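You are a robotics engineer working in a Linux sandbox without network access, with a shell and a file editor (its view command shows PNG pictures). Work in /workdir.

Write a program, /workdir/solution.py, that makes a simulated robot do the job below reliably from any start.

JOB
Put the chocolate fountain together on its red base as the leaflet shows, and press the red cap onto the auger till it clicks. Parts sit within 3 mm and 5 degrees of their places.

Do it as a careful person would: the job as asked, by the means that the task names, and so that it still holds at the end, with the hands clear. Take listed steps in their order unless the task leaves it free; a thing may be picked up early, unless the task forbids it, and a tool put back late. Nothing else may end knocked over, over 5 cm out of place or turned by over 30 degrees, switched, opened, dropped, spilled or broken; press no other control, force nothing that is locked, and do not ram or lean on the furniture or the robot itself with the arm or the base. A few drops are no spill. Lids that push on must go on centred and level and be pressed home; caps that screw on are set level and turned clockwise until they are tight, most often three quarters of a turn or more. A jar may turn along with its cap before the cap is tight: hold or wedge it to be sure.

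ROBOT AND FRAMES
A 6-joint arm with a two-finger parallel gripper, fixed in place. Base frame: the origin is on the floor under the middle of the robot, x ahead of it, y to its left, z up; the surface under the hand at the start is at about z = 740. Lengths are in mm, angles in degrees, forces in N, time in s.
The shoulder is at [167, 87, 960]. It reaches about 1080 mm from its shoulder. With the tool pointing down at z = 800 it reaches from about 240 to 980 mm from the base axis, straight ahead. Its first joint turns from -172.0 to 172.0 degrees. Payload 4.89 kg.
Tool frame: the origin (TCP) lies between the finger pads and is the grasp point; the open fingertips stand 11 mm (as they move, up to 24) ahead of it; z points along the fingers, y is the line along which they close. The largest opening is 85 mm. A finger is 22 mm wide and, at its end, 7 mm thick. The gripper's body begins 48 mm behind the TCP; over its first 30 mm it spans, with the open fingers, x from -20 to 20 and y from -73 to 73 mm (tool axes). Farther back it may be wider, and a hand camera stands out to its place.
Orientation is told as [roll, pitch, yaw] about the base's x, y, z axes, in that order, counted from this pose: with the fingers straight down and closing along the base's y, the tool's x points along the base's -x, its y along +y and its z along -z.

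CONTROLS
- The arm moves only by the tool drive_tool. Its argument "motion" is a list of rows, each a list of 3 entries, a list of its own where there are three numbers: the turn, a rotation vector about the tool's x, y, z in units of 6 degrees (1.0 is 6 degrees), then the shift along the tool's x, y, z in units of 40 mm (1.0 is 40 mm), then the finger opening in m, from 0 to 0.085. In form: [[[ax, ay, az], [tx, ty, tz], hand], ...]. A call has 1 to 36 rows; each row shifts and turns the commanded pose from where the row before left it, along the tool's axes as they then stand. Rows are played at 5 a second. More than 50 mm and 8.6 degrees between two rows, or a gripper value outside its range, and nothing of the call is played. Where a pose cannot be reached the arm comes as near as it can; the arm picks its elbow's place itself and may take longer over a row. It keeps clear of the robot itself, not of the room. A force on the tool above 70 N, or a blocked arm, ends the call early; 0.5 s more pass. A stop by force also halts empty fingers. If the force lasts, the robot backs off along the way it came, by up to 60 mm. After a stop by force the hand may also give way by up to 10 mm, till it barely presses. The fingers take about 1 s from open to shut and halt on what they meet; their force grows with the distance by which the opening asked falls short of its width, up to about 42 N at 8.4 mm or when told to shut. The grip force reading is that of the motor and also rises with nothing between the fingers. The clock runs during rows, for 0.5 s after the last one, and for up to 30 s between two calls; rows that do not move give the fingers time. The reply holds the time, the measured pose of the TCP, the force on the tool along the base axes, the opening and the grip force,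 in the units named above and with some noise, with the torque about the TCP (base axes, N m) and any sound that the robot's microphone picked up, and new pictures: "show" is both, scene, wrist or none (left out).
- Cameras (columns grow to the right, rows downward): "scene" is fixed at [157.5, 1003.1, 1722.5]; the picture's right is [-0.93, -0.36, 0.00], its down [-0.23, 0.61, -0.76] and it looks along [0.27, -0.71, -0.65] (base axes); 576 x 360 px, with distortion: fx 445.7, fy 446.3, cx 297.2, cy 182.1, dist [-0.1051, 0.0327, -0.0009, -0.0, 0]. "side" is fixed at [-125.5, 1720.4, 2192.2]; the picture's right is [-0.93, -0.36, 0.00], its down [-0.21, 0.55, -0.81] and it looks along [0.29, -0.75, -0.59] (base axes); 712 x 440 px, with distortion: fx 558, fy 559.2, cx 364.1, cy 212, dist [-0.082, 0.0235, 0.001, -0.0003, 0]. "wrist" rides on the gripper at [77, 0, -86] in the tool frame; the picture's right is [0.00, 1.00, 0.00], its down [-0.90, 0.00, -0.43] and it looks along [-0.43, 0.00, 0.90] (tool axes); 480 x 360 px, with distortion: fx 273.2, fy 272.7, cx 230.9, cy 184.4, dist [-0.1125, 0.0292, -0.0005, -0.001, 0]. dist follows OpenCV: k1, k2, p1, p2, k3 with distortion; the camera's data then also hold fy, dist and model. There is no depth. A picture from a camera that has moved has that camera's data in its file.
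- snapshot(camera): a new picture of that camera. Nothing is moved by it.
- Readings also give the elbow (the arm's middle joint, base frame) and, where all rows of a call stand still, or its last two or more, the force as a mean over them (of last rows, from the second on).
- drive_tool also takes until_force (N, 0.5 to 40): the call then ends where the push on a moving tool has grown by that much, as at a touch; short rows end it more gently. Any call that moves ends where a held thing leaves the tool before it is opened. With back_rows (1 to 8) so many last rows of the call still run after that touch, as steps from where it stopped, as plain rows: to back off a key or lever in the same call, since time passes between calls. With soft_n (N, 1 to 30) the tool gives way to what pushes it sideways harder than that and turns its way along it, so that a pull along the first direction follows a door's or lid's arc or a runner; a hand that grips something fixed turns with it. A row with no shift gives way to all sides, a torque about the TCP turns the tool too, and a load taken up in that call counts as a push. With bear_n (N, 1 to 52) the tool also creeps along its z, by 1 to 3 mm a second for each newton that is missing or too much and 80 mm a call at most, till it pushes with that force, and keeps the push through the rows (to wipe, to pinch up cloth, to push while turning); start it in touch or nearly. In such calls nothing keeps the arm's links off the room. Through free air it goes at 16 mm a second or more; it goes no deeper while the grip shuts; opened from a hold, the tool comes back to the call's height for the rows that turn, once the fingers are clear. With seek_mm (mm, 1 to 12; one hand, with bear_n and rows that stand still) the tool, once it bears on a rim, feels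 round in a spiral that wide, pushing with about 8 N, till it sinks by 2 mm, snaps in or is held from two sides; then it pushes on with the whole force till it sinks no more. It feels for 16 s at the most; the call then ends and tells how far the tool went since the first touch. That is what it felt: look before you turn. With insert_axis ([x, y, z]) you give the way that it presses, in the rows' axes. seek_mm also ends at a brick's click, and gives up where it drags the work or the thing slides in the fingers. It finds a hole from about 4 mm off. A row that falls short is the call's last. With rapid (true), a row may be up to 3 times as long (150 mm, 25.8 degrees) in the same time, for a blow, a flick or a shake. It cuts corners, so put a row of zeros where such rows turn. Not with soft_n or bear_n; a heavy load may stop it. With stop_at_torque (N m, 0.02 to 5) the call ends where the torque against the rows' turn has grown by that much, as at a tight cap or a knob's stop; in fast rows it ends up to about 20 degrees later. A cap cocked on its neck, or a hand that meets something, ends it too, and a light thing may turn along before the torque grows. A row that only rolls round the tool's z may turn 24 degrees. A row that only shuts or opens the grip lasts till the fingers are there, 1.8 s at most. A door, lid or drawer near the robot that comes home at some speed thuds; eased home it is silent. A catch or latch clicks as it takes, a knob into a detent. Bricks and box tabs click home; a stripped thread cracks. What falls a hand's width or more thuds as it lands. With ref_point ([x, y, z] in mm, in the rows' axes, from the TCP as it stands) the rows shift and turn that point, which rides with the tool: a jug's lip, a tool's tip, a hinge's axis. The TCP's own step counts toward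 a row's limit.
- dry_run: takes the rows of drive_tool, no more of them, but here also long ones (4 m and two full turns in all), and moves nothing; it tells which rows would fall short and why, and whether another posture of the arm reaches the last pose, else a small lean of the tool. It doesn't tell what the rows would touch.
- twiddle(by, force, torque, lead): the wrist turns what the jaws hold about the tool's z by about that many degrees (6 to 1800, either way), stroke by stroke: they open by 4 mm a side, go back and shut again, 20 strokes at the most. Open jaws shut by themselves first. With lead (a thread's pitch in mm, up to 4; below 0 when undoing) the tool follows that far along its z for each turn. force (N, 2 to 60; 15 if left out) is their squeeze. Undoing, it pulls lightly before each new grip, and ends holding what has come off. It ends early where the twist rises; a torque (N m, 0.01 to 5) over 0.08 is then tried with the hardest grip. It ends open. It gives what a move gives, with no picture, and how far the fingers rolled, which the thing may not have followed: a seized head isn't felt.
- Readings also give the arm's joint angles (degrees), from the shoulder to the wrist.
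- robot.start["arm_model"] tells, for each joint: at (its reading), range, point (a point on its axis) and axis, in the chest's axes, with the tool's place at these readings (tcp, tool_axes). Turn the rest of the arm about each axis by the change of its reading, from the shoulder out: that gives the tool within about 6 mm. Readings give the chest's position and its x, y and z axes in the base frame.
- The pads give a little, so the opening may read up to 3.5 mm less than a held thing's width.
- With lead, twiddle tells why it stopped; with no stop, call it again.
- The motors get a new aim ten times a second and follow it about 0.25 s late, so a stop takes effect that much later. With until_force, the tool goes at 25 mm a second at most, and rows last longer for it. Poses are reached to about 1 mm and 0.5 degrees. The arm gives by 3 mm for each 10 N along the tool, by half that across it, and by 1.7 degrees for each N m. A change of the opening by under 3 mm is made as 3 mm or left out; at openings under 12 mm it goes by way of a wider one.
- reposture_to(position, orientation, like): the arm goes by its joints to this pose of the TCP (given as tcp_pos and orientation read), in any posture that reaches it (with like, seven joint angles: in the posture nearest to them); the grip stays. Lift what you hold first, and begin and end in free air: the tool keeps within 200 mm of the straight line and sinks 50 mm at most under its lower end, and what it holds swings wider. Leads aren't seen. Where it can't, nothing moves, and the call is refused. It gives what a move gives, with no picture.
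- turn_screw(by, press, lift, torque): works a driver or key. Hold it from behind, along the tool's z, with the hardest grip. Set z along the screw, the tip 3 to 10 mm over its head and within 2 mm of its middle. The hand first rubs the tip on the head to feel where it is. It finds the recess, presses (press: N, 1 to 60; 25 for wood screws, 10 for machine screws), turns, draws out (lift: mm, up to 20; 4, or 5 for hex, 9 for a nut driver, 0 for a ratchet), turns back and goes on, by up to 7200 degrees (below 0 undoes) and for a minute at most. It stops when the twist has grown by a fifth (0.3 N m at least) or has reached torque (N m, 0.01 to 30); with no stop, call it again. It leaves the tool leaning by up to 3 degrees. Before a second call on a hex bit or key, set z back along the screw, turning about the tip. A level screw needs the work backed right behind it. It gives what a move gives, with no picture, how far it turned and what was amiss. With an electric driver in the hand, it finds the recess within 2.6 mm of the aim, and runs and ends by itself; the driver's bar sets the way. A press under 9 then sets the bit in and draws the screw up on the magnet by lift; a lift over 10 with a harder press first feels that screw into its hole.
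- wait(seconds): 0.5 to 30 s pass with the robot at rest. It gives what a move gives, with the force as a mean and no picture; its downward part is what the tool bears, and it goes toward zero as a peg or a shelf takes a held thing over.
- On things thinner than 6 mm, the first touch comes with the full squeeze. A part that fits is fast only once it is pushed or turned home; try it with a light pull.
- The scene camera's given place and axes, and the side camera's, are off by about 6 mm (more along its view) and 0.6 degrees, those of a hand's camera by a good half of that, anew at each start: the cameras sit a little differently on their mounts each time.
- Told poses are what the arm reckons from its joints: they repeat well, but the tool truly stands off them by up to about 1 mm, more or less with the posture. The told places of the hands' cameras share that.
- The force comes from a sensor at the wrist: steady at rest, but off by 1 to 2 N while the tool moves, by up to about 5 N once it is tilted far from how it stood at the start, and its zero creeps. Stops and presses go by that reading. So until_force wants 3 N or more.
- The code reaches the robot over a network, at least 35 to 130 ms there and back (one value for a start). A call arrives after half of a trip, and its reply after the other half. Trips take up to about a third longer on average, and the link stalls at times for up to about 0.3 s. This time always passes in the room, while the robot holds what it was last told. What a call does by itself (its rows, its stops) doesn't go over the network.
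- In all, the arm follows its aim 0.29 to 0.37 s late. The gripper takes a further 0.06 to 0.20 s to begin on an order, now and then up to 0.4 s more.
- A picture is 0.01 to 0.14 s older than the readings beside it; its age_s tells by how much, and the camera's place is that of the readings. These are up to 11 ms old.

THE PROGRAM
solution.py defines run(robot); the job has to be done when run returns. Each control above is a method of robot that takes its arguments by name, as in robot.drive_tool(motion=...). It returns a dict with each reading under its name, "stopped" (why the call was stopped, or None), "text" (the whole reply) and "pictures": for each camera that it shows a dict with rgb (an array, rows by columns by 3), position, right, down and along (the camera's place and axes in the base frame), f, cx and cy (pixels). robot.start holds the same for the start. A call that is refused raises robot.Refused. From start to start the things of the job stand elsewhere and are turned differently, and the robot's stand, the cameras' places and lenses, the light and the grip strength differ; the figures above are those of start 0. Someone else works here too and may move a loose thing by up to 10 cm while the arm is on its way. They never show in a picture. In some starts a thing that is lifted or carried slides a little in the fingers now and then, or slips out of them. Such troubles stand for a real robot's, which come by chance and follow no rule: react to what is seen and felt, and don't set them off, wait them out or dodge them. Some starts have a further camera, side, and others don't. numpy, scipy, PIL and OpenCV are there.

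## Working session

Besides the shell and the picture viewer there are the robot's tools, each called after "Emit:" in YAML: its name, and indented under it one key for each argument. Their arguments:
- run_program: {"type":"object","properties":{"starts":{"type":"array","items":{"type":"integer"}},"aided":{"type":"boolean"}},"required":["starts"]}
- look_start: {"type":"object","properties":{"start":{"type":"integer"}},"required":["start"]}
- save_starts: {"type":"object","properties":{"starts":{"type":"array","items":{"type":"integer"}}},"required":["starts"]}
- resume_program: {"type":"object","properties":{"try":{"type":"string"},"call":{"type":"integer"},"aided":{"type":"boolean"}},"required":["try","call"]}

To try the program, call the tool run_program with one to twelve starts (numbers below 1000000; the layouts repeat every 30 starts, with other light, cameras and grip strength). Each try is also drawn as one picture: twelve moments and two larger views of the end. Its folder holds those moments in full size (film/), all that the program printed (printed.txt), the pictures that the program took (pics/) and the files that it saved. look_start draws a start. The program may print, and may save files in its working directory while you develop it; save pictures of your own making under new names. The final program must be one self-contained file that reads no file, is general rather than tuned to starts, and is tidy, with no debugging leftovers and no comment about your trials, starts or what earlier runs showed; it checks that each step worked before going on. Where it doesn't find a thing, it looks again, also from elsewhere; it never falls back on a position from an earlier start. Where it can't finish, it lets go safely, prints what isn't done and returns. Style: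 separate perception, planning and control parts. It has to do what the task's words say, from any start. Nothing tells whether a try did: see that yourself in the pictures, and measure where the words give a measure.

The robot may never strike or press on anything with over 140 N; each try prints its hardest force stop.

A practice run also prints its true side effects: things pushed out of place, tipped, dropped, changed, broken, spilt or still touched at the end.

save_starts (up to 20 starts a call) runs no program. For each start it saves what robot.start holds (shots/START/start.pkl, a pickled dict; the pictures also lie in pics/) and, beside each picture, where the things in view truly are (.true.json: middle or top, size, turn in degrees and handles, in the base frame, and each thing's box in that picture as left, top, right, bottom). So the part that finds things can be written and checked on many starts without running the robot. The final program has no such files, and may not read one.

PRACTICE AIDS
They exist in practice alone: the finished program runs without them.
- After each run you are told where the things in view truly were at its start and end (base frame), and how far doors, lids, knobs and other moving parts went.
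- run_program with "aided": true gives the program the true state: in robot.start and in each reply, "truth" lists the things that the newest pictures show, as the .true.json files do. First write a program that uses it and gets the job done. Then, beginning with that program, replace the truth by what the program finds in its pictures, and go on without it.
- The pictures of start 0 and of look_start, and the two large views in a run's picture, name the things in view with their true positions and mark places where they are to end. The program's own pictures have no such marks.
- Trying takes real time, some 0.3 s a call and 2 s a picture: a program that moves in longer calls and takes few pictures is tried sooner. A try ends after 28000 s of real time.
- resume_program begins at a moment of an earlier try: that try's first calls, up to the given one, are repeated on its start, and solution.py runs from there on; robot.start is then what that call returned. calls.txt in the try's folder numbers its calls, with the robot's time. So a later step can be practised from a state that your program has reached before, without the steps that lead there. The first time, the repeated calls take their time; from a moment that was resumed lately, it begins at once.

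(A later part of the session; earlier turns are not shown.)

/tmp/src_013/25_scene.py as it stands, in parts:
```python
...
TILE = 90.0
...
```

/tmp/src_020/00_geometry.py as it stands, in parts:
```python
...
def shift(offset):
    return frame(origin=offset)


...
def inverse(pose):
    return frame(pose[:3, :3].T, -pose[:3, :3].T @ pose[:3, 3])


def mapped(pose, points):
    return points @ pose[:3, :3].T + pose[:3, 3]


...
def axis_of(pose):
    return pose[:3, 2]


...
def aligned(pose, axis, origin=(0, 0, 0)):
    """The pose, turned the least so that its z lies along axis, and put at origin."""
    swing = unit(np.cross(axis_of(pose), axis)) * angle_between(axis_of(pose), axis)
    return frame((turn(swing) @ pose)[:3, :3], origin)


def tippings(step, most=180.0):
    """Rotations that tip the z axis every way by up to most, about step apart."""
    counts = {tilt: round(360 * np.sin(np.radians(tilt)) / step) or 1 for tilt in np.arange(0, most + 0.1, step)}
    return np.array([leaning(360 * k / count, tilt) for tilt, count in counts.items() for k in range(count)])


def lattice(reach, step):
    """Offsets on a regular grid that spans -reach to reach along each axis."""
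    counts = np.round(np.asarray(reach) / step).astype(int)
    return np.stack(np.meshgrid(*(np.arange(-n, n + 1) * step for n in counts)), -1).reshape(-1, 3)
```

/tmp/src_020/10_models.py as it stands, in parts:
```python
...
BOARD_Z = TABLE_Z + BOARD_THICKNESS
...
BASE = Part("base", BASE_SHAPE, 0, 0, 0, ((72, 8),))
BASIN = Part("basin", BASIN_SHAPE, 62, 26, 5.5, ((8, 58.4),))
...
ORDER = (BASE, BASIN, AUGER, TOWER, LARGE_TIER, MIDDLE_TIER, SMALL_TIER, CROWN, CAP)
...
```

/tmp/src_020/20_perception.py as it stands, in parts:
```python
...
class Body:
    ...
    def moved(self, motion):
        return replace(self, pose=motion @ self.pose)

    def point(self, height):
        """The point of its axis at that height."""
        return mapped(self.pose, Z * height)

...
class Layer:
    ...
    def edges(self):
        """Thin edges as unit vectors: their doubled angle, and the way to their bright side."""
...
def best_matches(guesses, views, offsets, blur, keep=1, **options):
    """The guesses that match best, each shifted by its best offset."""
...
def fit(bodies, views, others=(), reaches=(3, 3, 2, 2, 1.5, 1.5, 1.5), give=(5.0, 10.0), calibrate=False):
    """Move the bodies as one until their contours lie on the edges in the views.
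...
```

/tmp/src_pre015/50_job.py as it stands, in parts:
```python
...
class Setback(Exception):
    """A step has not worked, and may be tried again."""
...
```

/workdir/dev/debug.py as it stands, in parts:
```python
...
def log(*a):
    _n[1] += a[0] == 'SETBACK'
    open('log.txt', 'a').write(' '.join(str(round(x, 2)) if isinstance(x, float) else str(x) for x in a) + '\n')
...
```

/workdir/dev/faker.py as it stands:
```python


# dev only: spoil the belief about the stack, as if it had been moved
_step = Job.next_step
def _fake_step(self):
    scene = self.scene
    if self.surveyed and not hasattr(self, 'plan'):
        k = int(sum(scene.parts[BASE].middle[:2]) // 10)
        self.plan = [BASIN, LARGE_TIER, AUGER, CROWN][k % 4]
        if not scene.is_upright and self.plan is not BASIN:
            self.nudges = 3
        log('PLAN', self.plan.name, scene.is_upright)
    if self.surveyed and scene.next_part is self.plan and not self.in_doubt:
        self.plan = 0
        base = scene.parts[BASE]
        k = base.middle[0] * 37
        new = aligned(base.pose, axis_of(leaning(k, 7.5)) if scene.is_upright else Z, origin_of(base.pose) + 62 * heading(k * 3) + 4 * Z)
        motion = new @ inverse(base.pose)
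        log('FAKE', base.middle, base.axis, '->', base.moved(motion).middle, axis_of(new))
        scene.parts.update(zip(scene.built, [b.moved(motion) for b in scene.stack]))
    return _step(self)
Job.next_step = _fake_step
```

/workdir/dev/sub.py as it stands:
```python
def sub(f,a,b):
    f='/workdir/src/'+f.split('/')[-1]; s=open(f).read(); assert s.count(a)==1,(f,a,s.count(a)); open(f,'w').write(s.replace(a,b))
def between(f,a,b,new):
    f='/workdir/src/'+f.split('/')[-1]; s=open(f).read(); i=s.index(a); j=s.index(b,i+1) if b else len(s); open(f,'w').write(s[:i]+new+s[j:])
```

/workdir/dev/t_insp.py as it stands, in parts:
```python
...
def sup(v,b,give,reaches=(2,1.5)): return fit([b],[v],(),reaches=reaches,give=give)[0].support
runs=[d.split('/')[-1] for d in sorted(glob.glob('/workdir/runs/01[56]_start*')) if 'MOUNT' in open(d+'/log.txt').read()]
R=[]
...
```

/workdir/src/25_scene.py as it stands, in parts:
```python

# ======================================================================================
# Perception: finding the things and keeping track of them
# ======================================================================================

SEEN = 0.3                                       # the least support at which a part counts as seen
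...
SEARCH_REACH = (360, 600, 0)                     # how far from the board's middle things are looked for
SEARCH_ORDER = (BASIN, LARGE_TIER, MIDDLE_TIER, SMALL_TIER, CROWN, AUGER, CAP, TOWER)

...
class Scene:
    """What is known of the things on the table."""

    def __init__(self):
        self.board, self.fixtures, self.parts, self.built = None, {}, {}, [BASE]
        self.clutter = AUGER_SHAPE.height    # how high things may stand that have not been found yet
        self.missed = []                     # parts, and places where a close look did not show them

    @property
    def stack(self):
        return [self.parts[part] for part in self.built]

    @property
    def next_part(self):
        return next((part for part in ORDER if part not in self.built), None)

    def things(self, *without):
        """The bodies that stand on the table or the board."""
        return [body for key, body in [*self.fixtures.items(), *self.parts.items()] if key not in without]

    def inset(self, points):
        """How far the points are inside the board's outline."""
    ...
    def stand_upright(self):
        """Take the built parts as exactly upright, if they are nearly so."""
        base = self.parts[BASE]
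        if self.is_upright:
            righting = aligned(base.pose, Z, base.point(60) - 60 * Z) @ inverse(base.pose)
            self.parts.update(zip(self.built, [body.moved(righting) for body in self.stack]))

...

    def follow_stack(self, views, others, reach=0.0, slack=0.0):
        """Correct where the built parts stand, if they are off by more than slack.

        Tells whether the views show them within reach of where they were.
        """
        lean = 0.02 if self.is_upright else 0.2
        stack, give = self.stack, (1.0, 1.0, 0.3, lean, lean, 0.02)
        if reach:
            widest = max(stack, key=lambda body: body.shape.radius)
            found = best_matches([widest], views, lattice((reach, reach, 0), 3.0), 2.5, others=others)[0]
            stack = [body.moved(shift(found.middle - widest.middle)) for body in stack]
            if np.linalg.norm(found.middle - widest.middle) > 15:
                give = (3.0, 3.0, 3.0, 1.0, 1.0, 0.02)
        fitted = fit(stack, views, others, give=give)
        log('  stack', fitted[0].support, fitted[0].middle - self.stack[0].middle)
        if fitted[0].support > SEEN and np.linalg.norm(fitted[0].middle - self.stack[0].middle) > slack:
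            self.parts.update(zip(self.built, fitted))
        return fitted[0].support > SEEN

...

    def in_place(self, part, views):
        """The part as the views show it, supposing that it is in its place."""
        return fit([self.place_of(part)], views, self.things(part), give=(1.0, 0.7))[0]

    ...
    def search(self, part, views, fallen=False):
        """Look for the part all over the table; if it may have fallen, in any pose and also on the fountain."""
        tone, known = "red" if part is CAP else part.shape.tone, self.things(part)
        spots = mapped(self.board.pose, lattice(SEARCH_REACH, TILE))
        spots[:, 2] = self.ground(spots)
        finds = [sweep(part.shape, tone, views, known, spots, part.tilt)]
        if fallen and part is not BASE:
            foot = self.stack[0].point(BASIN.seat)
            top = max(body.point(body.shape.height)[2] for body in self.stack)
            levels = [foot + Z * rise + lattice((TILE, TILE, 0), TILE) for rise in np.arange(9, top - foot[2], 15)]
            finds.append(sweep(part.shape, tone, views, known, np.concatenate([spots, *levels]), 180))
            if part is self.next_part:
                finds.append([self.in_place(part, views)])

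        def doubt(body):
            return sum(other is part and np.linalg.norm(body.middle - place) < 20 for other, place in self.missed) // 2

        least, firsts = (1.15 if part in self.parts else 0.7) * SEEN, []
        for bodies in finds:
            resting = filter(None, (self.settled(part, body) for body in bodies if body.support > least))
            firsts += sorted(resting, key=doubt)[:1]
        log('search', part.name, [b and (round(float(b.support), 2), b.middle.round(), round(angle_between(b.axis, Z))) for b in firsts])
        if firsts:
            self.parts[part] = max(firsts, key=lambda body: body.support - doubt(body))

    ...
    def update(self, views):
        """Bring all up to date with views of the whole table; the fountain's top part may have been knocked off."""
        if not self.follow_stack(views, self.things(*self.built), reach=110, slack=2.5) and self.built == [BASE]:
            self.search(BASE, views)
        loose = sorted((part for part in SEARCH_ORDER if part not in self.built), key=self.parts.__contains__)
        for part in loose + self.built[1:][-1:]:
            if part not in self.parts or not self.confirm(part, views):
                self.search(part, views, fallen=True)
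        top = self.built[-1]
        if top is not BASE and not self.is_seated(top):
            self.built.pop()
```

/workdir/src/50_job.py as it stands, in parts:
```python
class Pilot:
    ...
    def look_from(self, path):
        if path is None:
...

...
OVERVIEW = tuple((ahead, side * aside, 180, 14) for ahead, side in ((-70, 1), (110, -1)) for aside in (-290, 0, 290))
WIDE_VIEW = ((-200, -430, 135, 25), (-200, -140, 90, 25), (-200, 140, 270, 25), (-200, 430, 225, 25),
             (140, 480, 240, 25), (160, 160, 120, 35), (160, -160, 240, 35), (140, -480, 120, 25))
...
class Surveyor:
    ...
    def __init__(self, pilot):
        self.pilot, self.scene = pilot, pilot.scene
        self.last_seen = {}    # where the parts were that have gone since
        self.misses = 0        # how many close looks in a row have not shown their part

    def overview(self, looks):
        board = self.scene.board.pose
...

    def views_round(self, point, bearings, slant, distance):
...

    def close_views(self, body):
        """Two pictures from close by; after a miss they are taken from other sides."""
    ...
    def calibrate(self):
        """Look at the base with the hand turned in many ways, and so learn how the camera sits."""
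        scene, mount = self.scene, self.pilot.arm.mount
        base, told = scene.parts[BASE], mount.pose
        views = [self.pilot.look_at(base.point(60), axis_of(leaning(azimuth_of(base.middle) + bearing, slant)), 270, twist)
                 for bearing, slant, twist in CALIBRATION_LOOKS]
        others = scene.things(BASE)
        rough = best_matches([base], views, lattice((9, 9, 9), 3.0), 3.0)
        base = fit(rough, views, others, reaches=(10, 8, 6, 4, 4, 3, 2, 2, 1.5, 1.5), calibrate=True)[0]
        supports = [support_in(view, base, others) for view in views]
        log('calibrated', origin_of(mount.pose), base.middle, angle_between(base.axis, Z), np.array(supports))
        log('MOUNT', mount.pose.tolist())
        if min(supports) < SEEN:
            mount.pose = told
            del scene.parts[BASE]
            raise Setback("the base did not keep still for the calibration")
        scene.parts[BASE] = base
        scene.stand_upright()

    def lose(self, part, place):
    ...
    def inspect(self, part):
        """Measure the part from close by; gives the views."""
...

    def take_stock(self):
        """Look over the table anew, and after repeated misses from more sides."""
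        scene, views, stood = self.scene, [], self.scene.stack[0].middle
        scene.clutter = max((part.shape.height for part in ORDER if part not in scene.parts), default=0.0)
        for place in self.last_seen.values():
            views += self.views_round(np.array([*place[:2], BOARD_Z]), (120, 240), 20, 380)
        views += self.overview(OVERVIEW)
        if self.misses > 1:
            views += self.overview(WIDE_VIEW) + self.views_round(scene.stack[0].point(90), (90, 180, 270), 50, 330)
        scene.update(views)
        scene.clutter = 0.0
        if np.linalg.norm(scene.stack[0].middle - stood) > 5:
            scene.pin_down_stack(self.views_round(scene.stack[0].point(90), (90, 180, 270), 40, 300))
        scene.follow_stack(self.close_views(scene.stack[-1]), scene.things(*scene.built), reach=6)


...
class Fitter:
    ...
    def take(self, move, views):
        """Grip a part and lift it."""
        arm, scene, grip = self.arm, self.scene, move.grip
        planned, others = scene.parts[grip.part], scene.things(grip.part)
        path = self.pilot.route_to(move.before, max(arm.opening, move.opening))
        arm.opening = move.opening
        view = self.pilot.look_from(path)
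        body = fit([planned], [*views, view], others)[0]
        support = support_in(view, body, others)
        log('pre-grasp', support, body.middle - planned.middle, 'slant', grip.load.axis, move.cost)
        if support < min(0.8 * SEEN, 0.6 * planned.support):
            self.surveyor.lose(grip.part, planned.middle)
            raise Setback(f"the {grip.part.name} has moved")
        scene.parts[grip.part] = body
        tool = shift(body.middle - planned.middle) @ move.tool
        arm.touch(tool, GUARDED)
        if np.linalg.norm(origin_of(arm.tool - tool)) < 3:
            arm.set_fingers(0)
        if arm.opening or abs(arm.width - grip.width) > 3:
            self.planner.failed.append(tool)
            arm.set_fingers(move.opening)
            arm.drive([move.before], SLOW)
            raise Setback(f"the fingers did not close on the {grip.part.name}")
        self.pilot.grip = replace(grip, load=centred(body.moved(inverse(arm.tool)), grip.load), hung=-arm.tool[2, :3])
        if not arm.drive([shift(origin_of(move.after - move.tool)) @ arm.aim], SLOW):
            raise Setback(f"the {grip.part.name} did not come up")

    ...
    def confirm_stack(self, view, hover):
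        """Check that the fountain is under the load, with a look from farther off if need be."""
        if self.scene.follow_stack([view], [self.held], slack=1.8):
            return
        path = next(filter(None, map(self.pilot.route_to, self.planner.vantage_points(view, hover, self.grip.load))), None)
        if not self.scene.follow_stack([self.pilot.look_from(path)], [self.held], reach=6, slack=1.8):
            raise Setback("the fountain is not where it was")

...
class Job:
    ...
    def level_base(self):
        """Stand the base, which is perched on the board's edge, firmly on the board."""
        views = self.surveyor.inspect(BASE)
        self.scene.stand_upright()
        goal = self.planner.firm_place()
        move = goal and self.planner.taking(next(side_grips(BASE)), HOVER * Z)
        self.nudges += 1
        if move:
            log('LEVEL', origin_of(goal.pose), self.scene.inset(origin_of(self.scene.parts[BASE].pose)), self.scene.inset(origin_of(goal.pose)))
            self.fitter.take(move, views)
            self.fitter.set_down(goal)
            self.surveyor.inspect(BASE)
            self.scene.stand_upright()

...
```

Emit:
run_program:
  starts: [429,430,431,432,433,434,435,438]
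  aided: true

```text
start 429: the program ran to its end; ended at 483 s after 153 calls; force stops 0; side effects: none; picture: runs/022_start429/film.png
truly, at the start (base frame, mm): fountain base middle [594.0, 216.0, 793.0], turned -58.0 degrees; fountain basin middle [619.0, 555.0, 767.0], turned 138.0 degrees; auger middle [823.0, 343.0, 825.0], turned -90.0 degrees; fountain tower middle [743.0, 347.0, 820.0], turned 17.0 degrees; large tier middle [640.0, -136.0, 764.0], turned 179.0 degrees; middle tier middle [622.0, 39.0, 764.0], turned -54.0 degrees; small tier middle [781.0, -75.0, 764.0], turned 19.0 degrees; fountain crown middle [751.0, 46.0, 760.0], turned 95.0 degrees; auger cap middle [858.0, 150.0, 760.0], turned 164.0 degrees
truly, at the end (base frame, mm): fountain base middle [632.0, 214.0, 792.0], turned -58.0 degrees; fountain basin middle [632.0, 215.0, 828.0], turned 104.0 degrees; auger middle [632.0, 215.0, 894.0], turned -91.0 degrees; fountain tower middle [631.0, 215.0, 885.0], turned 20.0 degrees; large tier middle [631.0, 215.0, 871.0], turned -162.0 degrees; middle tier middle [631.0, 215.0, 899.0], turned -10.0 degrees; small tier middle [632.0, 215.0, 926.0], turned 50.0 degrees; fountain crown middle [631.0, 215.0, 959.0], turned 108.0 degrees; auger cap middle [632.0, 215.0, 974.0], turned 174.0 degrees; dark draining board middle [728.0, 218.0, 754.0], turned -90.0 degrees; fountain leaflet middle [992.0, 228.0, 873.0], turned -88.0 degrees
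The fountain is put together, and its cap has clicked home.

start 430: the program ran to its end; ended at 557 s after 169 calls; force stops 0; side effects: none; picture: runs/022_start430/film.png
truly, at the start (base frame, mm): fountain base middle [525.0, 61.0, 793.0], turned 68.0 degrees; fountain basin middle [484.0, 271.0, 767.0], turned 154.0 degrees; auger middle [681.0, 198.0, 825.0], turned -88.0 degrees; fountain tower middle [787.0, 86.0, 807.0], turned 41.0 degrees; large tier middle [622.0, -234.0, 764.0], turned 95.0 degrees; middle tier middle [527.0, -88.0, 764.0], turned -88.0 degrees; small tier middle [760.0, -270.0, 761.0], turned 62.0 degrees; fountain crown middle [643.0, -72.0, 760.0], turned 150.0 degrees; auger cap middle [764.0, -98.0, 751.0], turned 63.0 degrees
truly, at the end (base frame, mm): fountain base middle [525.0, 61.0, 793.0], turned 68.0 degrees; fountain basin middle [525.0, 61.0, 829.0], turned 142.0 degrees; auger middle [525.0, 61.0, 895.0], turned -97.0 degrees; fountain tower middle [525.0, 61.0, 886.0], turned 13.0 degrees; large tier middle [525.0, 62.0, 872.0], turned 131.0 degrees; middle tier middle [526.0, 62.0, 900.0], turned -42.0 degrees; small tier middle [525.0, 61.0, 927.0], turned 82.0 degrees; fountain crown middle [526.0, 62.0, 960.0], turned 142.0 degrees; auger cap middle [525.0, 61.0, 974.0], turned -6.0 degrees; dark draining board middle [591.0, 70.0, 754.0], turned -88.0 degrees; fountain leaflet middle [893.0, 159.0, 873.0], turned -92.0 degrees
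The fountain is put together, and its cap has clicked home.

start 431: the program ran to its end; ended at 523 s after 162 calls; force stops 0; side effects: none; picture: runs/022_start431/film.png
truly, at the start (base frame, mm): fountain base middle [602.0, 305.0, 789.0], turned 89.0 degrees; fountain basin middle [806.0, 528.0, 767.0], turned -167.0 degrees; auger middle [850.0, 326.0, 825.0], turned -89.0 degrees; fountain tower middle [880.0, 258.0, 820.0], turned 1.0 degrees; large tier middle [652.0, -126.0, 764.0], turned 113.0 degrees; middle tier middle [642.0, 55.0, 764.0], turned -69.0 degrees; small tier middle [838.0, -195.0, 761.0], turned -23.0 degrees; fountain crown middle [868.0, 26.0, 760.0], turned 145.0 degrees; auger cap middle [931.0, 216.0, 751.0], turned 14.0 degrees
truly, at the end (base frame, mm): fountain base middle [602.0, 305.0, 789.0], turned 89.0 degrees; fountain basin middle [597.0, 305.0, 825.0], turned -172.0 degrees; auger middle [588.0, 305.0, 890.0], turned 22.0 degrees; fountain tower middle [589.0, 305.0, 881.0], turned 2.0 degrees; large tier middle [590.0, 305.0, 867.0], turned 157.0 degrees; middle tier middle [587.0, 305.0, 895.0], turned -40.0 degrees; small tier middle [583.0, 305.0, 922.0], turned 23.0 degrees; fountain crown middle [579.0, 305.0, 955.0], turned 157.0 degrees; auger cap middle [576.0, 306.0, 969.0], turned 1.0 degrees; dark draining board middle [757.0, 200.0, 754.0], turned -89.0 degrees
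The fountain is put together, and its cap has clicked home.

start 432: the program ran to its end; ended at 524 s after 164 calls; force stops 0; side effects: none; picture: runs/022_start432/film.png
truly, at the start (base frame, mm): fountain base middle [520.0, 200.0, 793.0], turned 136.0 degrees; fountain basin middle [570.0, 461.0, 767.0], turned 76.0 degrees; auger middle [751.0, 327.0, 825.0], turned -90.0 degrees; fountain tower middle [787.0, 419.0, 820.0], turned -32.0 degrees; large tier middle [537.0, -105.0, 764.0], turned 93.0 degrees; middle tier middle [586.0, 47.0, 764.0], turned -90.0 degrees; small tier middle [743.0, -145.0, 764.0], turned 38.0 degrees; fountain crown middle [731.0, 2.0, 760.0], turned -90.0 degrees; auger cap middle [712.0, 325.0, 760.0], turned -175.0 degrees
truly, at the end (base frame, mm): fountain base middle [559.0, 197.0, 792.0], turned 136.0 degrees; fountain basin middle [559.0, 197.0, 828.0], turned 51.0 degrees; auger middle [559.0, 197.0, 894.0], turned -125.0 degrees; fountain tower middle [560.0, 197.0, 885.0], turned -55.0 degrees; large tier middle [561.0, 196.0, 871.0], turned 123.0 degrees; middle tier middle [560.0, 197.0, 899.0], turned -45.0 degrees; small tier middle [561.0, 197.0, 926.0], turned 67.0 degrees; fountain crown middle [561.0, 196.0, 959.0], turned -71.0 degrees; auger cap middle [559.0, 197.0, 974.0], turned -14.0 degrees; dark draining board middle [656.0, 202.0, 754.0], turned -90.0 degrees; fountain leaflet middle [937.0, 158.0, 873.0], turned -90.0 degrees
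The fountain is put together, and its cap has clicked home.

start 433: the program ran to its end; ended at 600 s after 165 calls; force stops 0; side effects: none; picture: runs/022_start433/film.png
truly, at the start (base frame, mm): fountain base middle [657.0, 108.0, 793.0], turned -95.0 degrees; fountain basin middle [689.0, 336.0, 767.0], turned 151.0 degrees; auger middle [846.0, 145.0, 825.0], turned -88.0 degrees; fountain tower middle [875.0, 48.0, 820.0], turned -13.0 degrees; large tier middle [647.0, -314.0, 764.0], turned 74.0 degrees; middle tier middle [657.0, -138.0, 764.0], turned 107.0 degrees; small tier middle [851.0, -369.0, 763.0], turned 16.0 degrees; fountain crown middle [881.0, -199.0, 760.0], turned 7.0 degrees; auger cap middle [790.0, -134.0, 760.0], turned -159.0 degrees; dark draining board middle [755.0, 17.0, 754.0], turned -88.0 degrees
truly, at the end (base frame, mm): fountain base middle [657.0, 108.0, 793.0], turned -95.0 degrees; fountain basin middle [658.0, 108.0, 829.0], turned 132.0 degrees; auger middle [657.0, 108.0, 895.0], turned -108.0 degrees; fountain tower middle [658.0, 108.0, 886.0], turned -13.0 degrees; large tier middle [657.0, 108.0, 872.0], turned 128.0 degrees; middle tier middle [658.0, 108.0, 900.0], turned 122.0 degrees; small tier middle [658.0, 108.0, 927.0], turned 53.0 degrees; fountain crown middle [658.0, 108.0, 960.0], turned 57.0 degrees; auger cap middle [657.0, 108.0, 974.0], turned -70.0 degrees; dark draining board middle [755.0, 17.0, 754.0], turned -88.0 degrees; fountain leaflet middle [1047.0, -21.0, 873.0], turned -88.0 degrees
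The fountain is put together, and its cap has clicked home.

start 434: the program ran to its end; ended at 906 s after 252 calls; force stops 0; side effects: none; picture: runs/022_start434/film.png
truly, at the start (base frame, mm): fountain base middle [456.0, -1.0, 790.0], turned 75.0 degrees; fountain basin middle [561.0, 365.0, 767.0], turned -4.0 degrees; auger middle [702.0, 123.0, 825.0], turned -93.0 degrees; fountain tower middle [590.0, -17.0, 820.0], turned 64.0 degrees; large tier middle [483.0, -283.0, 764.0], turned 78.0 degrees; middle tier middle [520.0, -147.0, 764.0], turned -93.0 degrees; small tier middle [615.0, -334.0, 764.0], turned -121.0 degrees; fountain crown middle [704.0, -86.0, 760.0], turned -96.0 degrees; auger cap middle [656.0, 103.0, 760.0], turned 138.0 degrees; dark draining board middle [599.0, 4.0, 754.0], turned -93.0 degrees; fountain leaflet middle [893.0, 10.0, 873.0], turned -93.0 degrees
truly, at the end (base frame, mm): fountain base middle [456.0, -1.0, 790.0], turned 76.0 degrees; fountain basin middle [450.0, 0.0, 826.0], turned -41.0 degrees; auger middle [441.0, 0.0, 891.0], turned -109.0 degrees; fountain tower middle [442.0, 0.0, 882.0], turned 72.0 degrees; large tier middle [482.0, -282.0, 764.0], turned 69.0 degrees; middle tier middle [520.0, -147.0, 764.0], turned -93.0 degrees; small tier middle [615.0, -334.0, 764.0], turned -121.0 degrees; fountain crown middle [704.0, -86.0, 760.0], turned -96.0 degrees; auger cap middle [654.0, 105.0, 760.0], turned 133.0 degrees; dark draining board middle [599.0, 4.0, 754.0], turned -93.0 degrees
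Not done: gave up putting on the large tier, as the fountain is not where it was. Not in place: large tier, middle tier, small tier, crown, cap. The cap is not pressed home.

start 435: the program ran to its end; ended at 497 s after 150 calls; force stops 0; side effects: none; picture: runs/022_start435/film.png
truly, at the start (base frame, mm): fountain base middle [617.0, 170.0, 791.0], turned -5.0 degrees; fountain basin middle [611.0, 459.0, 767.0], turned 58.0 degrees; auger middle [840.0, 322.0, 825.0], turned -87.0 degrees; fountain tower middle [801.0, 146.0, 820.0], turned -72.0 degrees; large tier middle [680.0, -144.0, 764.0], turned 95.0 degrees; middle tier middle [661.0, 24.0, 764.0], turned 103.0 degrees; small tier middle [872.0, -187.0, 763.0], turned -58.0 degrees; fountain crown middle [864.0, 33.0, 760.0], turned -44.0 degrees; auger cap middle [761.0, 359.0, 760.0], turned -104.0 degrees
truly, at the end (base frame, mm): fountain base middle [617.0, 170.0, 791.0], turned -5.0 degrees; fountain basin middle [613.0, 170.0, 826.0], turned 37.0 degrees; auger middle [605.0, 170.0, 892.0], turned -105.0 degrees; fountain tower middle [606.0, 170.0, 883.0], turned -70.0 degrees; large tier middle [607.0, 169.0, 869.0], turned 147.0 degrees; middle tier middle [604.0, 170.0, 897.0], turned 120.0 degrees; small tier middle [602.0, 170.0, 924.0], turned -27.0 degrees; fountain crown middle [599.0, 170.0, 957.0], turned -42.0 degrees; auger cap middle [597.0, 169.0, 971.0], turned -56.0 degrees; dark draining board middle [753.0, 192.0, 754.0], turned -87.0 degrees; fountain leaflet middle [1031.0, 175.0, 873.0], turned -89.0 degrees
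The fountain is put together, and its cap has clicked home.

start 438: the program ran to its end; ended at 1597 s after 344 calls; force stops 0; side effects: none; picture: runs/022_start438/film.png
truly, at the start (base frame, mm): fountain base middle [779.0, 218.0, 793.0], turned 71.0 degrees; fountain basin middle [723.0, 460.0, 767.0], turned 72.0 degrees; auger middle [902.0, 243.0, 825.0], turned -90.0 degrees; fountain tower middle [902.0, 323.0, 820.0], turned -90.0 degrees; large tier middle [697.0, -231.0, 763.0], turned 70.0 degrees; middle tier middle [747.0, -33.0, 764.0], turned 14.0 degrees; small tier middle [934.0, -261.0, 761.0], turned -15.0 degrees; fountain crown middle [943.0, -25.0, 760.0], turned -18.0 degrees; auger cap middle [865.0, 107.0, 760.0], turned 81.0 degrees
truly, at the end (base frame, mm): fountain base middle [825.0, 108.0, 806.0], turned 28.0 degrees; fountain basin middle [848.0, 31.0, 824.0], turned -3.0 degrees; auger middle [881.0, -58.0, 781.0], turned 106.0 degrees; fountain tower middle [868.0, -23.0, 798.0], turned 156.0 degrees; large tier middle [877.0, -44.0, 788.0], turned -74.0 degrees; middle tier middle [884.0, -62.0, 784.0], turned 8.0 degrees; small tier middle [889.0, -78.0, 773.0], turned 14.0 degrees; fountain crown middle [963.0, -27.0, 755.0], turned -9.0 degrees; auger cap middle [870.0, 149.0, 759.0], turned -95.0 degrees; fountain leaflet middle [1098.0, 121.0, 873.0], turned -90.0 degrees; dark draining board middle [806.0, 119.0, 754.0], turned -90.0 degrees
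Not done: gave up putting on the middle tier, as there is no place to look from. Not in place: middle tier, small tier, crown, cap. The cap is not pressed home.
```

```bash
cd /workdir; grep -HE "SETBACK|DROPPED|LAY OUT|LEVEL|pinned|PLAN|FAKE" runs/022_*/log.txt | sed 's#runs/022_start##; s#/log.txt##' | cut -c1-150
```

```text
429:PLAN basin True
429:FAKE [593.34 215.98 793.16] [-0.  0.  1.] -> [657.7  195.26 796.79] [ 0.13 -0.01  0.99]
429:SETBACK the base is not where it was
429:  pinned stack 0.69 [ 0.57 -0.3  -1.24] [-0.01  0.    1.  ]
429:LEVEL [631.61 214.03 749.  ] 5.89 43.9
430:PLAN auger True
430:FAKE [525.93  62.   793.43] [0. 0. 1.] -> [564.35 116.38 797.05] [0.12 0.04 0.99]
430:SETBACK the fountain is not where it was
430:  pinned stack 0.63 [ 0.35 -0.02  0.14] [-0. -0.  1.]
430:SETBACK the tower did not come up
430:DROPPED at [787.59  87.33 848.5 ]
431:PLAN auger False
431:FAKE [602.11 304.51 789.6 ] [-0.13  0.01  0.99] -> [571.53 253.78 793.99] [-0.  0.  1.]
431:SETBACK the fountain is not where it was
431:  pinned stack 0.67 [ 1.53 -0.16 -0.79] [-0.12  0.    0.99]
431:LAY OUT [816.34 200.89 759.97] [ 0.24 -0.97  0.  ]
432:PLAN basin True
432:FAKE [519.9  200.12 793.26] [-0.  0.  1.] -> [494.48 261.05 796.88] [-0.12  0.05  0.99]
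432:SETBACK the base is not where it was
432:  pinned stack 0.68 [-0.22 -0.12  0.09] [-0.01  0.    1.  ]
432:LEVEL [560.01 197.97 749.  ] 3.99 44.0
432:SETBACK the fingers did not close on the cap
433:PLAN basin True
433:FAKE [657.45 107.97 793.2 ] [ 0. -0.  1.] -> [638.35  45.07 796.83] [-0.12 -0.06  0.99]
433:SETBACK the base is not where it was
433:  pinned stack 0.66 [-0.08 -0.46  0.31] [-0.01  0.    1.  ]
433:SETBACK the fingers did not close on the crown
434:PLAN large tier False
434:FAKE [455.77  -1.35 790.46] [-0.14  0.01  0.99] -> [400.8  -12.9  794.89] [0. 0. 1.]
434:SETBACK the fountain is not where it was
434:SETBACK the fountain is not where it was
434:SETBACK the fountain is not where it was
434:SETBACK the fountain is not where it was
434:SETBACK the fountain is not where it was
434:SETBACK the fountain is not where it was
434:SETBACK the fountain is not where it was
434:SETBACK the fountain is not where it was
434:SETBACK the fountain is not where it was
435:PLAN auger False
435:FAKE [617.35 170.4  791.04] [-0.11 -0.    0.99] -> [585.54 220.68 795.28] [0. 0. 1.]
435:SETBACK the fountain is not where it was
435:SETBACK the arm was stopped on its way
435:DROPPED at [782.64 324.51 945.41]
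435:  pinned stack 0.66 [ 1.41 -0.66 -1.  ] [-0.1  -0.01  0.99]
438:PLAN crown True
438:FAKE [778.77 219.46 792.86] [-0.  0.  1.] -> [829.55 263.31 796.48] [0.13 0.03 0.99]
438:SETBACK the fountain is not where it was
438:SETBACK the crown has moved
438:SETBACK the crown is not where it was
438:SETBACK there is no place to look from
438:SETBACK the middle tier is not where it was
438:SETBACK there is no place to look from
438:SETBACK there is no place to look from
438:SETBACK there is no place to look from
438:SETBACK there is no place to look from
438:SETBACK there is no place to look from
438:SETBACK there is no place to look from
438:SETBACK there is no place to look from
438:SETBACK there is no place to look from
```

```bash
cd /workdir; n=$(grep -n FAKE runs/022_start438/log.txt | cut -d: -f1); sed -n "$n,+75p" runs/022_start438/log.txt | cut -c1-170 | grep -v "confirm"
```

```text
FAKE [778.77 219.46 792.86] [-0.  0.  1.] -> [829.55 263.31 796.48] [0.13 0.03 0.99]
   #93 326.1 13  [963.3, -20.9, 864.4] [-9.4, -10.1, -42.0] F [0.0, -0.1, 1.0] w 85.2  
   #94 329.9 15  [964.3, -31.5, 862.5] [9.9, -10.2, 39.0] F [0.9, 1.4, -0.4] w 85.2  
inspect crown [943.71 -24.77 760.18] [-0.    0.01  1.  ] [0.53 0.59] moved [ 0.   -0.92 -0.86]
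misfit crown [ 310.46 -197.9     7.54]
   #95 333.8 12  [917.0, -17.9, 832.5] [-0.6, -25.2, -13.7] F [0.1, -1.2, 0.4] w 68.0  
pre-grasp 0.56 [ 0.02  0.01 -0.01] slant [-0.42  0.   -0.91] 0.22
   #96 337.5 14 {'until_force': 5.0} [938.9, -24.0, 782.9] [-0.6, -25.1, -13.7] F [1.3, -1.5, 0.7] w 68.0  
   #97 339.2 3  [938.8, -24.0, 783.1] [-0.6, -25.1, -13.7] F [1.4, -1.2, 0.7] w 53.6  
   #98 340.7 4  [938.9, -24.2, 822.5] [-0.6, -25.1, -13.7] F [0.2, -0.9, 0.5] w 53.6  
   #99 345.6 19  [852.5, 269.3, 1019.0] [0.3, -17.1, 15.4] F [-1.0, -0.3, 0.1] w 53.6  
  slid/swung 0.52 0.54
  slid 0.52
load [0. 0. 0.] 0.0
  stack 0.05 [-0.63 -0.37 -0.02]
   #100 348.7 7  [852.4, 159.2, 1039.0] [0.3, -17.1, 15.4] F [0.1, 0.3, -0.7] w 53.6  
  stack 0.04 [ 5.97 -2.86  0.01]
SETBACK the fountain is not where it was
   #101 350.2 3  [852.4, 159.3, 1039.0] [0.3, -17.1, 15.4] F [0.5, 0.2, -0.7] w 53.6  
   #102 353.4 12  [938.5, -24.3, 822.9] [-0.5, -25.1, -4.7] F [0.5, -1.0, 1.7] w 53.6  
   #103 354.8 3  [938.5, -24.3, 823.0] [-0.5, -25.1, -4.7] F [0.4, -1.2, 1.7] w 53.6  
  slid/swung 0.51 0.53
  slid 0.51
load [0. 0. 0.] 0.0
   #104 356.2 1  [938.5, -24.3, 823.0] [-0.5, -25.1, -4.7] F [0.5, -1.0, 1.6] w 53.6  
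   #105 359.2 13 {'until_force': 5.0} [939.1, -24.7, 782.9] [-0.5, -25.1, -4.7] F [-0.2, -0.8, 1.0] w 53.6 stopped in row 13: the force on the tool changed by as much as 
   #106 360.8 3  [939.1, -24.6, 782.9] [-0.5, -25.1, -4.7] F [0.0, -1.0, 0.6] w 62.8  
   #107 362.6 6  [915.8, -21.9, 832.4] [-0.5, -25.1, -4.7] F [-0.1, -1.2, 0.1] w 62.8  
   #108 365.8 12  [706.4, -183.4, 1067.9] [3.0, 0.3, -12.3] F [0.7, -0.2, -0.5] w 85.2  
   #109 368.9 12  [708.3, 126.9, 1068.1] [-2.0, 0.2, 8.9] F [0.3, -0.1, 0.0] w 85.2  
   #110 372.1 12  [703.2, 434.3, 1066.7] [-6.8, 1.6, 28.1] F [0.2, -0.5, 0.1] w 85.2  
   #111 374.0 6  [829.3, 429.6, 1056.4] [-9.6, -8.0, 23.6] F [-0.1, -0.9, -0.3] w 85.2  
   #112 377.1 12  [888.3, 125.1, 1067.7] [-1.7, 0.0, 7.3] F [-0.3, 0.4, -0.2] w 85.2  
   #113 380.3 12  [868.6, -212.7, 1063.1] [10.7, 4.9, -48.5] F [0.6, 0.8, -0.3] w 85.2  
  stack 0.2 [-55.81 -44.7    0.43]
search small tier []
   #114 395.6 15  [879.6, 237.7, 1038.8] [19.6, -3.6, 19.2] F [0.9, 0.6, -1.4] w 85.2  
   #115 399.4 15  [852.3, 317.4, 1033.8] [-25.4, -3.9, 15.5] F [-0.2, -0.9, 1.4] w 85.2  
  stack 0.04 [ 0.92 -6.06  0.06]
   #116 404.4 18  [964.4, -22.0, 861.6] [-10.6, -9.6, -41.9] F [-0.3, -0.9, -0.3] w 85.2  
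   #117 407.6 12  [965.5, -54.0, 858.6] [15.3, -4.7, -0.4] F [0.6, 1.1, -0.2] w 85.2  
inspect crown [943.55 -25.6  759.53] [-0.01 -0.    1.  ] [0.53 0.59] moved [-0.48 -0.29 -0.65]
misfit crown [ 311.18 -198.59    8.23]
   #118 410.9 9  [915.7, -20.7, 830.9] [0.0, -25.6, -12.1] F [-0.3, -0.2, 0.4] w 68.4  
pre-grasp 0.04 [-0. -0.  0.] slant [-0.42  0.   -0.91] 0.21
SETBACK the crown has moved
   #119 413.6 9  [913.8, 91.2, 1012.2] [-24.0, -4.3, -3.9] F [0.3, -1.5, 0.8] w 85.2  
   #120 416.1 9  [907.8, -77.5, 1031.7] [9.9, -3.4, -0.8] F [0.2, 1.0, -0.8] w 85.2  
   #121 418.6 9  [704.8, -182.7, 1067.6] [2.7, 0.2, -12.8] F [0.1, 0.7, -0.1] w 85.2  
   #122 421.8 12  [707.4, 127.4, 1067.5] [-2.4, 0.2, 9.0] F [0.3, -0.2, -0.6] w 85.2  
   #123 424.9 12  [703.5, 435.1, 1065.3] [-6.8, 1.9, 28.3] F [-0.2, -0.4, -0.1] w 85.2  
   #124 426.9 6  [828.6, 429.6, 1055.5] [-9.9, -8.1, 23.6] F [-0.4, -1.1, 0.4] w 85.2  
   #125 430.1 12  [887.5, 124.4, 1067.0] [-1.8, 0.1, 7.0] F [0.3, -0.1, 0.4] w 85.2  
   #126 433.2 12  [869.2, -211.9, 1062.9] [10.7, 4.9, -48.6] F [1.3, 1.1, -1.6] w 85.2  
  stack 0.05 [-73.33 -98.65  -0.98]
search crown [(0.36, array([943., -25., 761.]), 2), (0.36, array([943., -25., 761.]), 2)]
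search cap []
search small tier []
   #127 466.9 15  [877.0, 237.7, 1038.0] [19.5, -3.4, 19.3] F [0.3, 0.5, -1.4] w 85.2  
   #128 470.7 15  [851.5, 318.4, 1035.0] [-25.2, -4.0, 15.5] F [-0.3, -1.2, 1.4] w 85.2  
  stack 0.04 [ 0.81 -2.88  0.04]
   #129 475.7 18  [962.6, -21.0, 863.3] [-9.6, -9.6, -41.9] F [0.1, -0.4, 0.7] w 85.2  
   #130 479.4 15  [964.6, -31.2, 862.9] [10.2, -10.0, 39.1] F [1.2, 0.9, -0.8] w 85.2  
inspect crown [955.77 -32.79 768.79] [0.04 0.11 0.99] [0.09 0.22] moved [12.76 -8.11  8.08]
  glimpse 0.27 [16.71 -5.8   0.03]
SETBACK the crown is not where it was
   #131 483.0 12  [914.1, 92.7, 1012.7] [-23.8, -4.3, -3.4] F [-0.2, -0.9, 0.4] w 85.2  
   #132 485.5 9  [907.8, -77.8, 1031.8] [10.4, -3.3, -0.9] F [1.0, 0.5, -0.3] w 85.2  
   #133 488.1 9  [705.1, -182.8, 1067.4] [3.2, 0.4, -12.5] F [0.6, 0.2, 0.0] w 85.2  
   #134 491.2 12  [708.5, 127.7, 1068.4] [-2.0, 0.5, 8.7] F [0.6, -0.2, -0.1] w 85.2  
   #135 494.3 12  [702.6, 434.4, 1065.3] [-6.8, 1.6, 28.4] F [0.4, -1.1, 0.4] w 85.2  
```

```bash
cd /workdir; python - <<'EOF'
exec(open('/workdir/dev/sub.py').read())
between('25_scene.py', '    def follow_stack(', '    def in_place(', '''    def stack_shift(self, views, others, reach):
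        """The shift, up to reach, that lays the widest of the built parts on its edges."""
        widest = max(self.stack, key=lambda body: body.shape.radius)
        found = best_matches([widest], views, lattice((reach, reach, 0), 3.0), 2.5, others=others)[0]
        return shift(found.middle - widest.middle)

    def follow_stack(self, views, others, reach=0.0, slack=0.0):
        """Correct where the built parts stand, if they are off by more than slack.

        Tells whether the views show them within reach of where they were.
        """
        motion, lean = self.stack_shift(views, others, reach), 0.02 if self.is_upright else 0.2
        fitted = fit([body.moved(motion) for body in self.stack], views, others, give=(1.0, 1.0, 0.3, lean, lean, 0.02))
        log('  stack', fitted[0].support, fitted[0].middle - self.stack[0].middle)
        if fitted[0].support > SEEN and np.linalg.norm(fitted[0].middle - self.stack[0].middle) > slack:
            self.parts.update(zip(self.built, fitted))
        return fitted[0].support > SEEN

    def pin_down_stack(self, views, others, reach):
        """Find anew where the built parts stand and how they lean; tells whether the views show them."""
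        base = self.parts[BASE]
        pivot, fits = mapped(self.stack_shift(views, others, reach), base.point(BASIN.seat)), []
        for tip in tippings(6, 6):
            motion = aligned(base.pose, axis_of(tip), pivot - BASIN.seat * axis_of(tip)) @ inverse(base.pose)
            fits.append(fit([body.moved(motion) for body in self.stack], views, others, reaches=(6, 4, 3, 2, 2, 1.5, 1.5)))
        best = max(fits, key=lambda bodies: bodies[0].support)
        log('  pinned stack', best[0].support, best[0].middle - base.middle, best[0].axis)
        if best[0].support > SEEN:
            self.parts.update(zip(self.built, best))
            self.stand_upright()
        return best[0].support > SEEN

''')
sub('25_scene.py', '''        """Bring all up to date with views of the whole table; the fountain's top part may have been knocked off."""
        if not self.follow_stack(views, self.things(*self.built), reach=110, slack=2.5) and self.built == [BASE]:
            self.search(BASE, views)
''', '''        """Bring the loose parts up to date with views of the whole table, and the fountain's top part too."""
''')
between('50_job.py', '    def take_stock(', '''

# ======================================================================================
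# The job: handling''', '''    def inspect_base(self):
        views = self.inspect(BASE)
        self.scene.stand_upright()
        self.stood = self.scene.parts[BASE].middle
        return views

    def find_stack(self, views):
        """Find the fountain, which has been moved, in the views, and measure it from close by."""
        scene, others = self.scene, self.scene.things(*self.scene.built)
        if not scene.pin_down_stack(views, others, MOVED_REACH) and scene.built == [BASE]:
            scene.search(BASE, views)
        scene.clutter = max(scene.clutter, scene.stack_top - BOARD_Z)
        if not scene.pin_down_stack(self.views_round(scene.stack[0].point(90), (90, 180, 270), 35, 330), others, 15):
            self.misses += 2
            raise Setback("the fountain is not to be found")
        self.stood = scene.parts[BASE].middle

    def take_stock(self):
        """Look over the table anew, and after repeated misses from more sides."""
        scene, views = self.scene, []
        scene.clutter = max((part.shape.height for part in ORDER if part not in scene.parts), default=0.0)
        for place in self.last_seen.values():
            views += self.views_round(np.array([*place[:2], BOARD_Z]), (120, 240), 20, 380)
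        views += self.overview(OVERVIEW + WIDE_VIEW * (self.misses > 1))
        if (not scene.follow_stack(views, scene.things(*scene.built), reach=6, slack=2.5)
                or np.linalg.norm(scene.parts[BASE].middle - self.stood) > 5):
            self.find_stack(views)
        if self.misses > 1:
            views += self.views_round(scene.stack[0].point(90), (90, 180, 270), 50, 330)
        scene.update(views)
        scene.clutter = 0.0
        scene.follow_stack(self.close_views(scene.stack[-1]), scene.things(*scene.built), reach=6)
''')
sub('50_job.py', '''        self.misses = 0        # how many close looks in a row have not shown their part
''', '''        self.misses = 0        # how many close looks in a row have not shown their part
        self.stood = None      # where the base stood when it was last measured with care
''')
sub('50_job.py', '''        scene.parts[BASE] = base
        scene.stand_upright()
''', '''        scene.parts[BASE], self.stood = base, base.middle
        scene.stand_upright()
''')
sub('50_job.py', '''        views = self.surveyor.inspect(BASE)
        self.scene.stand_upright()
        goal =''', '''        views = self.surveyor.inspect_base()
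        goal =''')
sub('50_job.py', '''            self.surveyor.inspect(BASE)
            self.scene.stand_upright()
''', '''            self.surveyor.inspect_base()
''')
sub('50_job.py', '''        if not self.scene.follow_stack([self.pilot.look_from(path)], [self.held], reach=6, slack=1.8):
''', '''        view = self.pilot.look_from(path)
        if not self.scene.follow_stack([view], [self.held], reach=6, slack=1.8):
            self.scene.pin_down_stack([view], [self.held], MOVED_REACH)
''')
sub('25_scene.py', '''SEARCH_ORDER =''', '''MOVED_REACH = 110                                # and how far from its last place the fountain is
SEARCH_ORDER =''')
sub('25_scene.py', '''    @property
    def next_part(self):''', '''    @property
    def stack_top(self):
        return max(body.point(body.shape.height)[2] for body in self.stack)

    @property
    def next_part(self):''')
sub('25_scene.py', '''            top = max(body.point(body.shape.height)[2] for body in self.stack)
            levels = [foot + Z * rise + lattice((TILE, TILE, 0), TILE) for rise in np.arange(9, top - foot[2], 15)]
''', '''            rises = np.arange(9, self.stack_top - foot[2], 15)
            levels = [foot + Z * rise + lattice((TILE, TILE, 0), TILE) for rise in rises]
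''')
EOF
cat dev/sub.py; ./build.sh dev/debug.py dev/faker.py; python dev/lint.py; sed -n '/def stack_shift/,/def measure/p' src/25_scene.py | head -60; grep -n "fountain is not" -B12 runs/019_start403/log.txt | cut -c1-150
```

```text
def sub(f,a,b):
    f='/workdir/src/'+f.split('/')[-1]; s=open(f).read(); assert s.count(a)==1,(f,a,s.count(a)); open(f,'w').write(s.replace(a,b))
def between(f,a,b,new):
    f='/workdir/src/'+f.split('/')[-1]; s=open(f).read(); i=s.index(a); j=s.index(b,i+1) if b else len(s); open(f,'w').write(s[:i]+new+s[j:])
missing attrs set()
unused set()
long lines [1944, 1950, 1983]
    def stack_shift(self, views, others, reach):
        """The shift, up to reach, that lays the widest of the built parts on its edges."""
        widest = max(self.stack, key=lambda body: body.shape.radius)
        found = best_matches([widest], views, lattice((reach, reach, 0), 3.0), 2.5, others=others)[0]
        return shift(found.middle - widest.middle)

    def follow_stack(self, views, others, reach=0.0, slack=0.0):
        """Correct where the built parts stand, if they are off by more than slack.

        Tells whether the views show them within reach of where they were.
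        """
        motion, lean = self.stack_shift(views, others, reach), 0.02 if self.is_upright else 0.2
        fitted = fit([body.moved(motion) for body in self.stack], views, others, give=(1.0, 1.0, 0.3, lean, lean, 0.02))
        log('  stack', fitted[0].support, fitted[0].middle - self.stack[0].middle)
        if fitted[0].support > SEEN and np.linalg.norm(fitted[0].middle - self.stack[0].middle) > slack:
            self.parts.update(zip(self.built, fitted))
        return fitted[0].support > SEEN

    def pin_down_stack(self, views, others, reach):
        """Find anew where the built parts stand and how they lean; tells whether the views show them."""
        base = self.parts[BASE]
        pivot, fits = mapped(self.stack_shift(views, others, reach), base.point(BASIN.seat)), []
        for tip in tippings(6, 6):
            motion = aligned(base.pose, axis_of(tip), pivot - BASIN.seat * axis_of(tip)) @ inverse(base.pose)
            fits.append(fit([body.moved(motion) for body in self.stack], views, others, reaches=(6, 4, 3, 2, 2, 1.5, 1.5)))
        best = max(fits, key=lambda bodies: bodies[0].support)
        log('  pinned stack', best[0].support, best[0].middle - base.middle, best[0].axis)
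        if best[0].support > SEEN:
            self.parts.update(zip(self.built, best))
            self.stand_upright()
        return best[0].support > SEEN

    def in_place(self, part, views):
        """The part as the views show it, supposing that it is in its place."""
        return fit([self.place_of(part)], views, self.things(part), give=(1.0, 0.7))[0]

    def measure(self, part, views):
412-   #233 1019.2 17  [895.9, 127.0, 824.5] [-30.5, 13.9, 83.5] F [0.9, 1.2, -0.5] w 53.3  
413-pre-grasp 0.52 [-0.15  0.01 -0.02] slant [-0.97  0.   -0.26] 2.7
414-   #234 1023.0 14 {'until_force': 5.0} [924.9, 112.5, 778.4] [-31.1, 14.1, 83.8] F [0.4, 2.1, -0.3] w 53.3  
415-   #235 1024.8 3  [924.7, 112.5, 778.1] [-31.1, 14.0, 83.7] F [-0.6, 1.9, 0.2] w 38.4  
416-   #236 1026.4 4  [924.1, 112.3, 818.4] [-31.2, 14.1, 83.8] F [0.3, 2.3, -2.5] w 38.4  
417-   #237 1032.8 27  [641.2, 111.7, 1088.3] [0.6, -75.2, -9.8] F [1.7, 0.5, -4.1] w 37.9  
418-  slid/swung 0.46 0.6
419-  slid 0.46
420-load [4.71 0.   2.83] 0.0
421-  stack 0.0 [0. 0. 0.]
422-   #238 1035.7 7  [565.2, 188.6, 1109.1] [-0.9, -74.8, -8.3] F [1.5, 0.0, -3.7] w 37.9  
423-  stack 0.1 [-6.04 -6.05 -0.  ]
424:SETBACK the fountain is not where it was
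```

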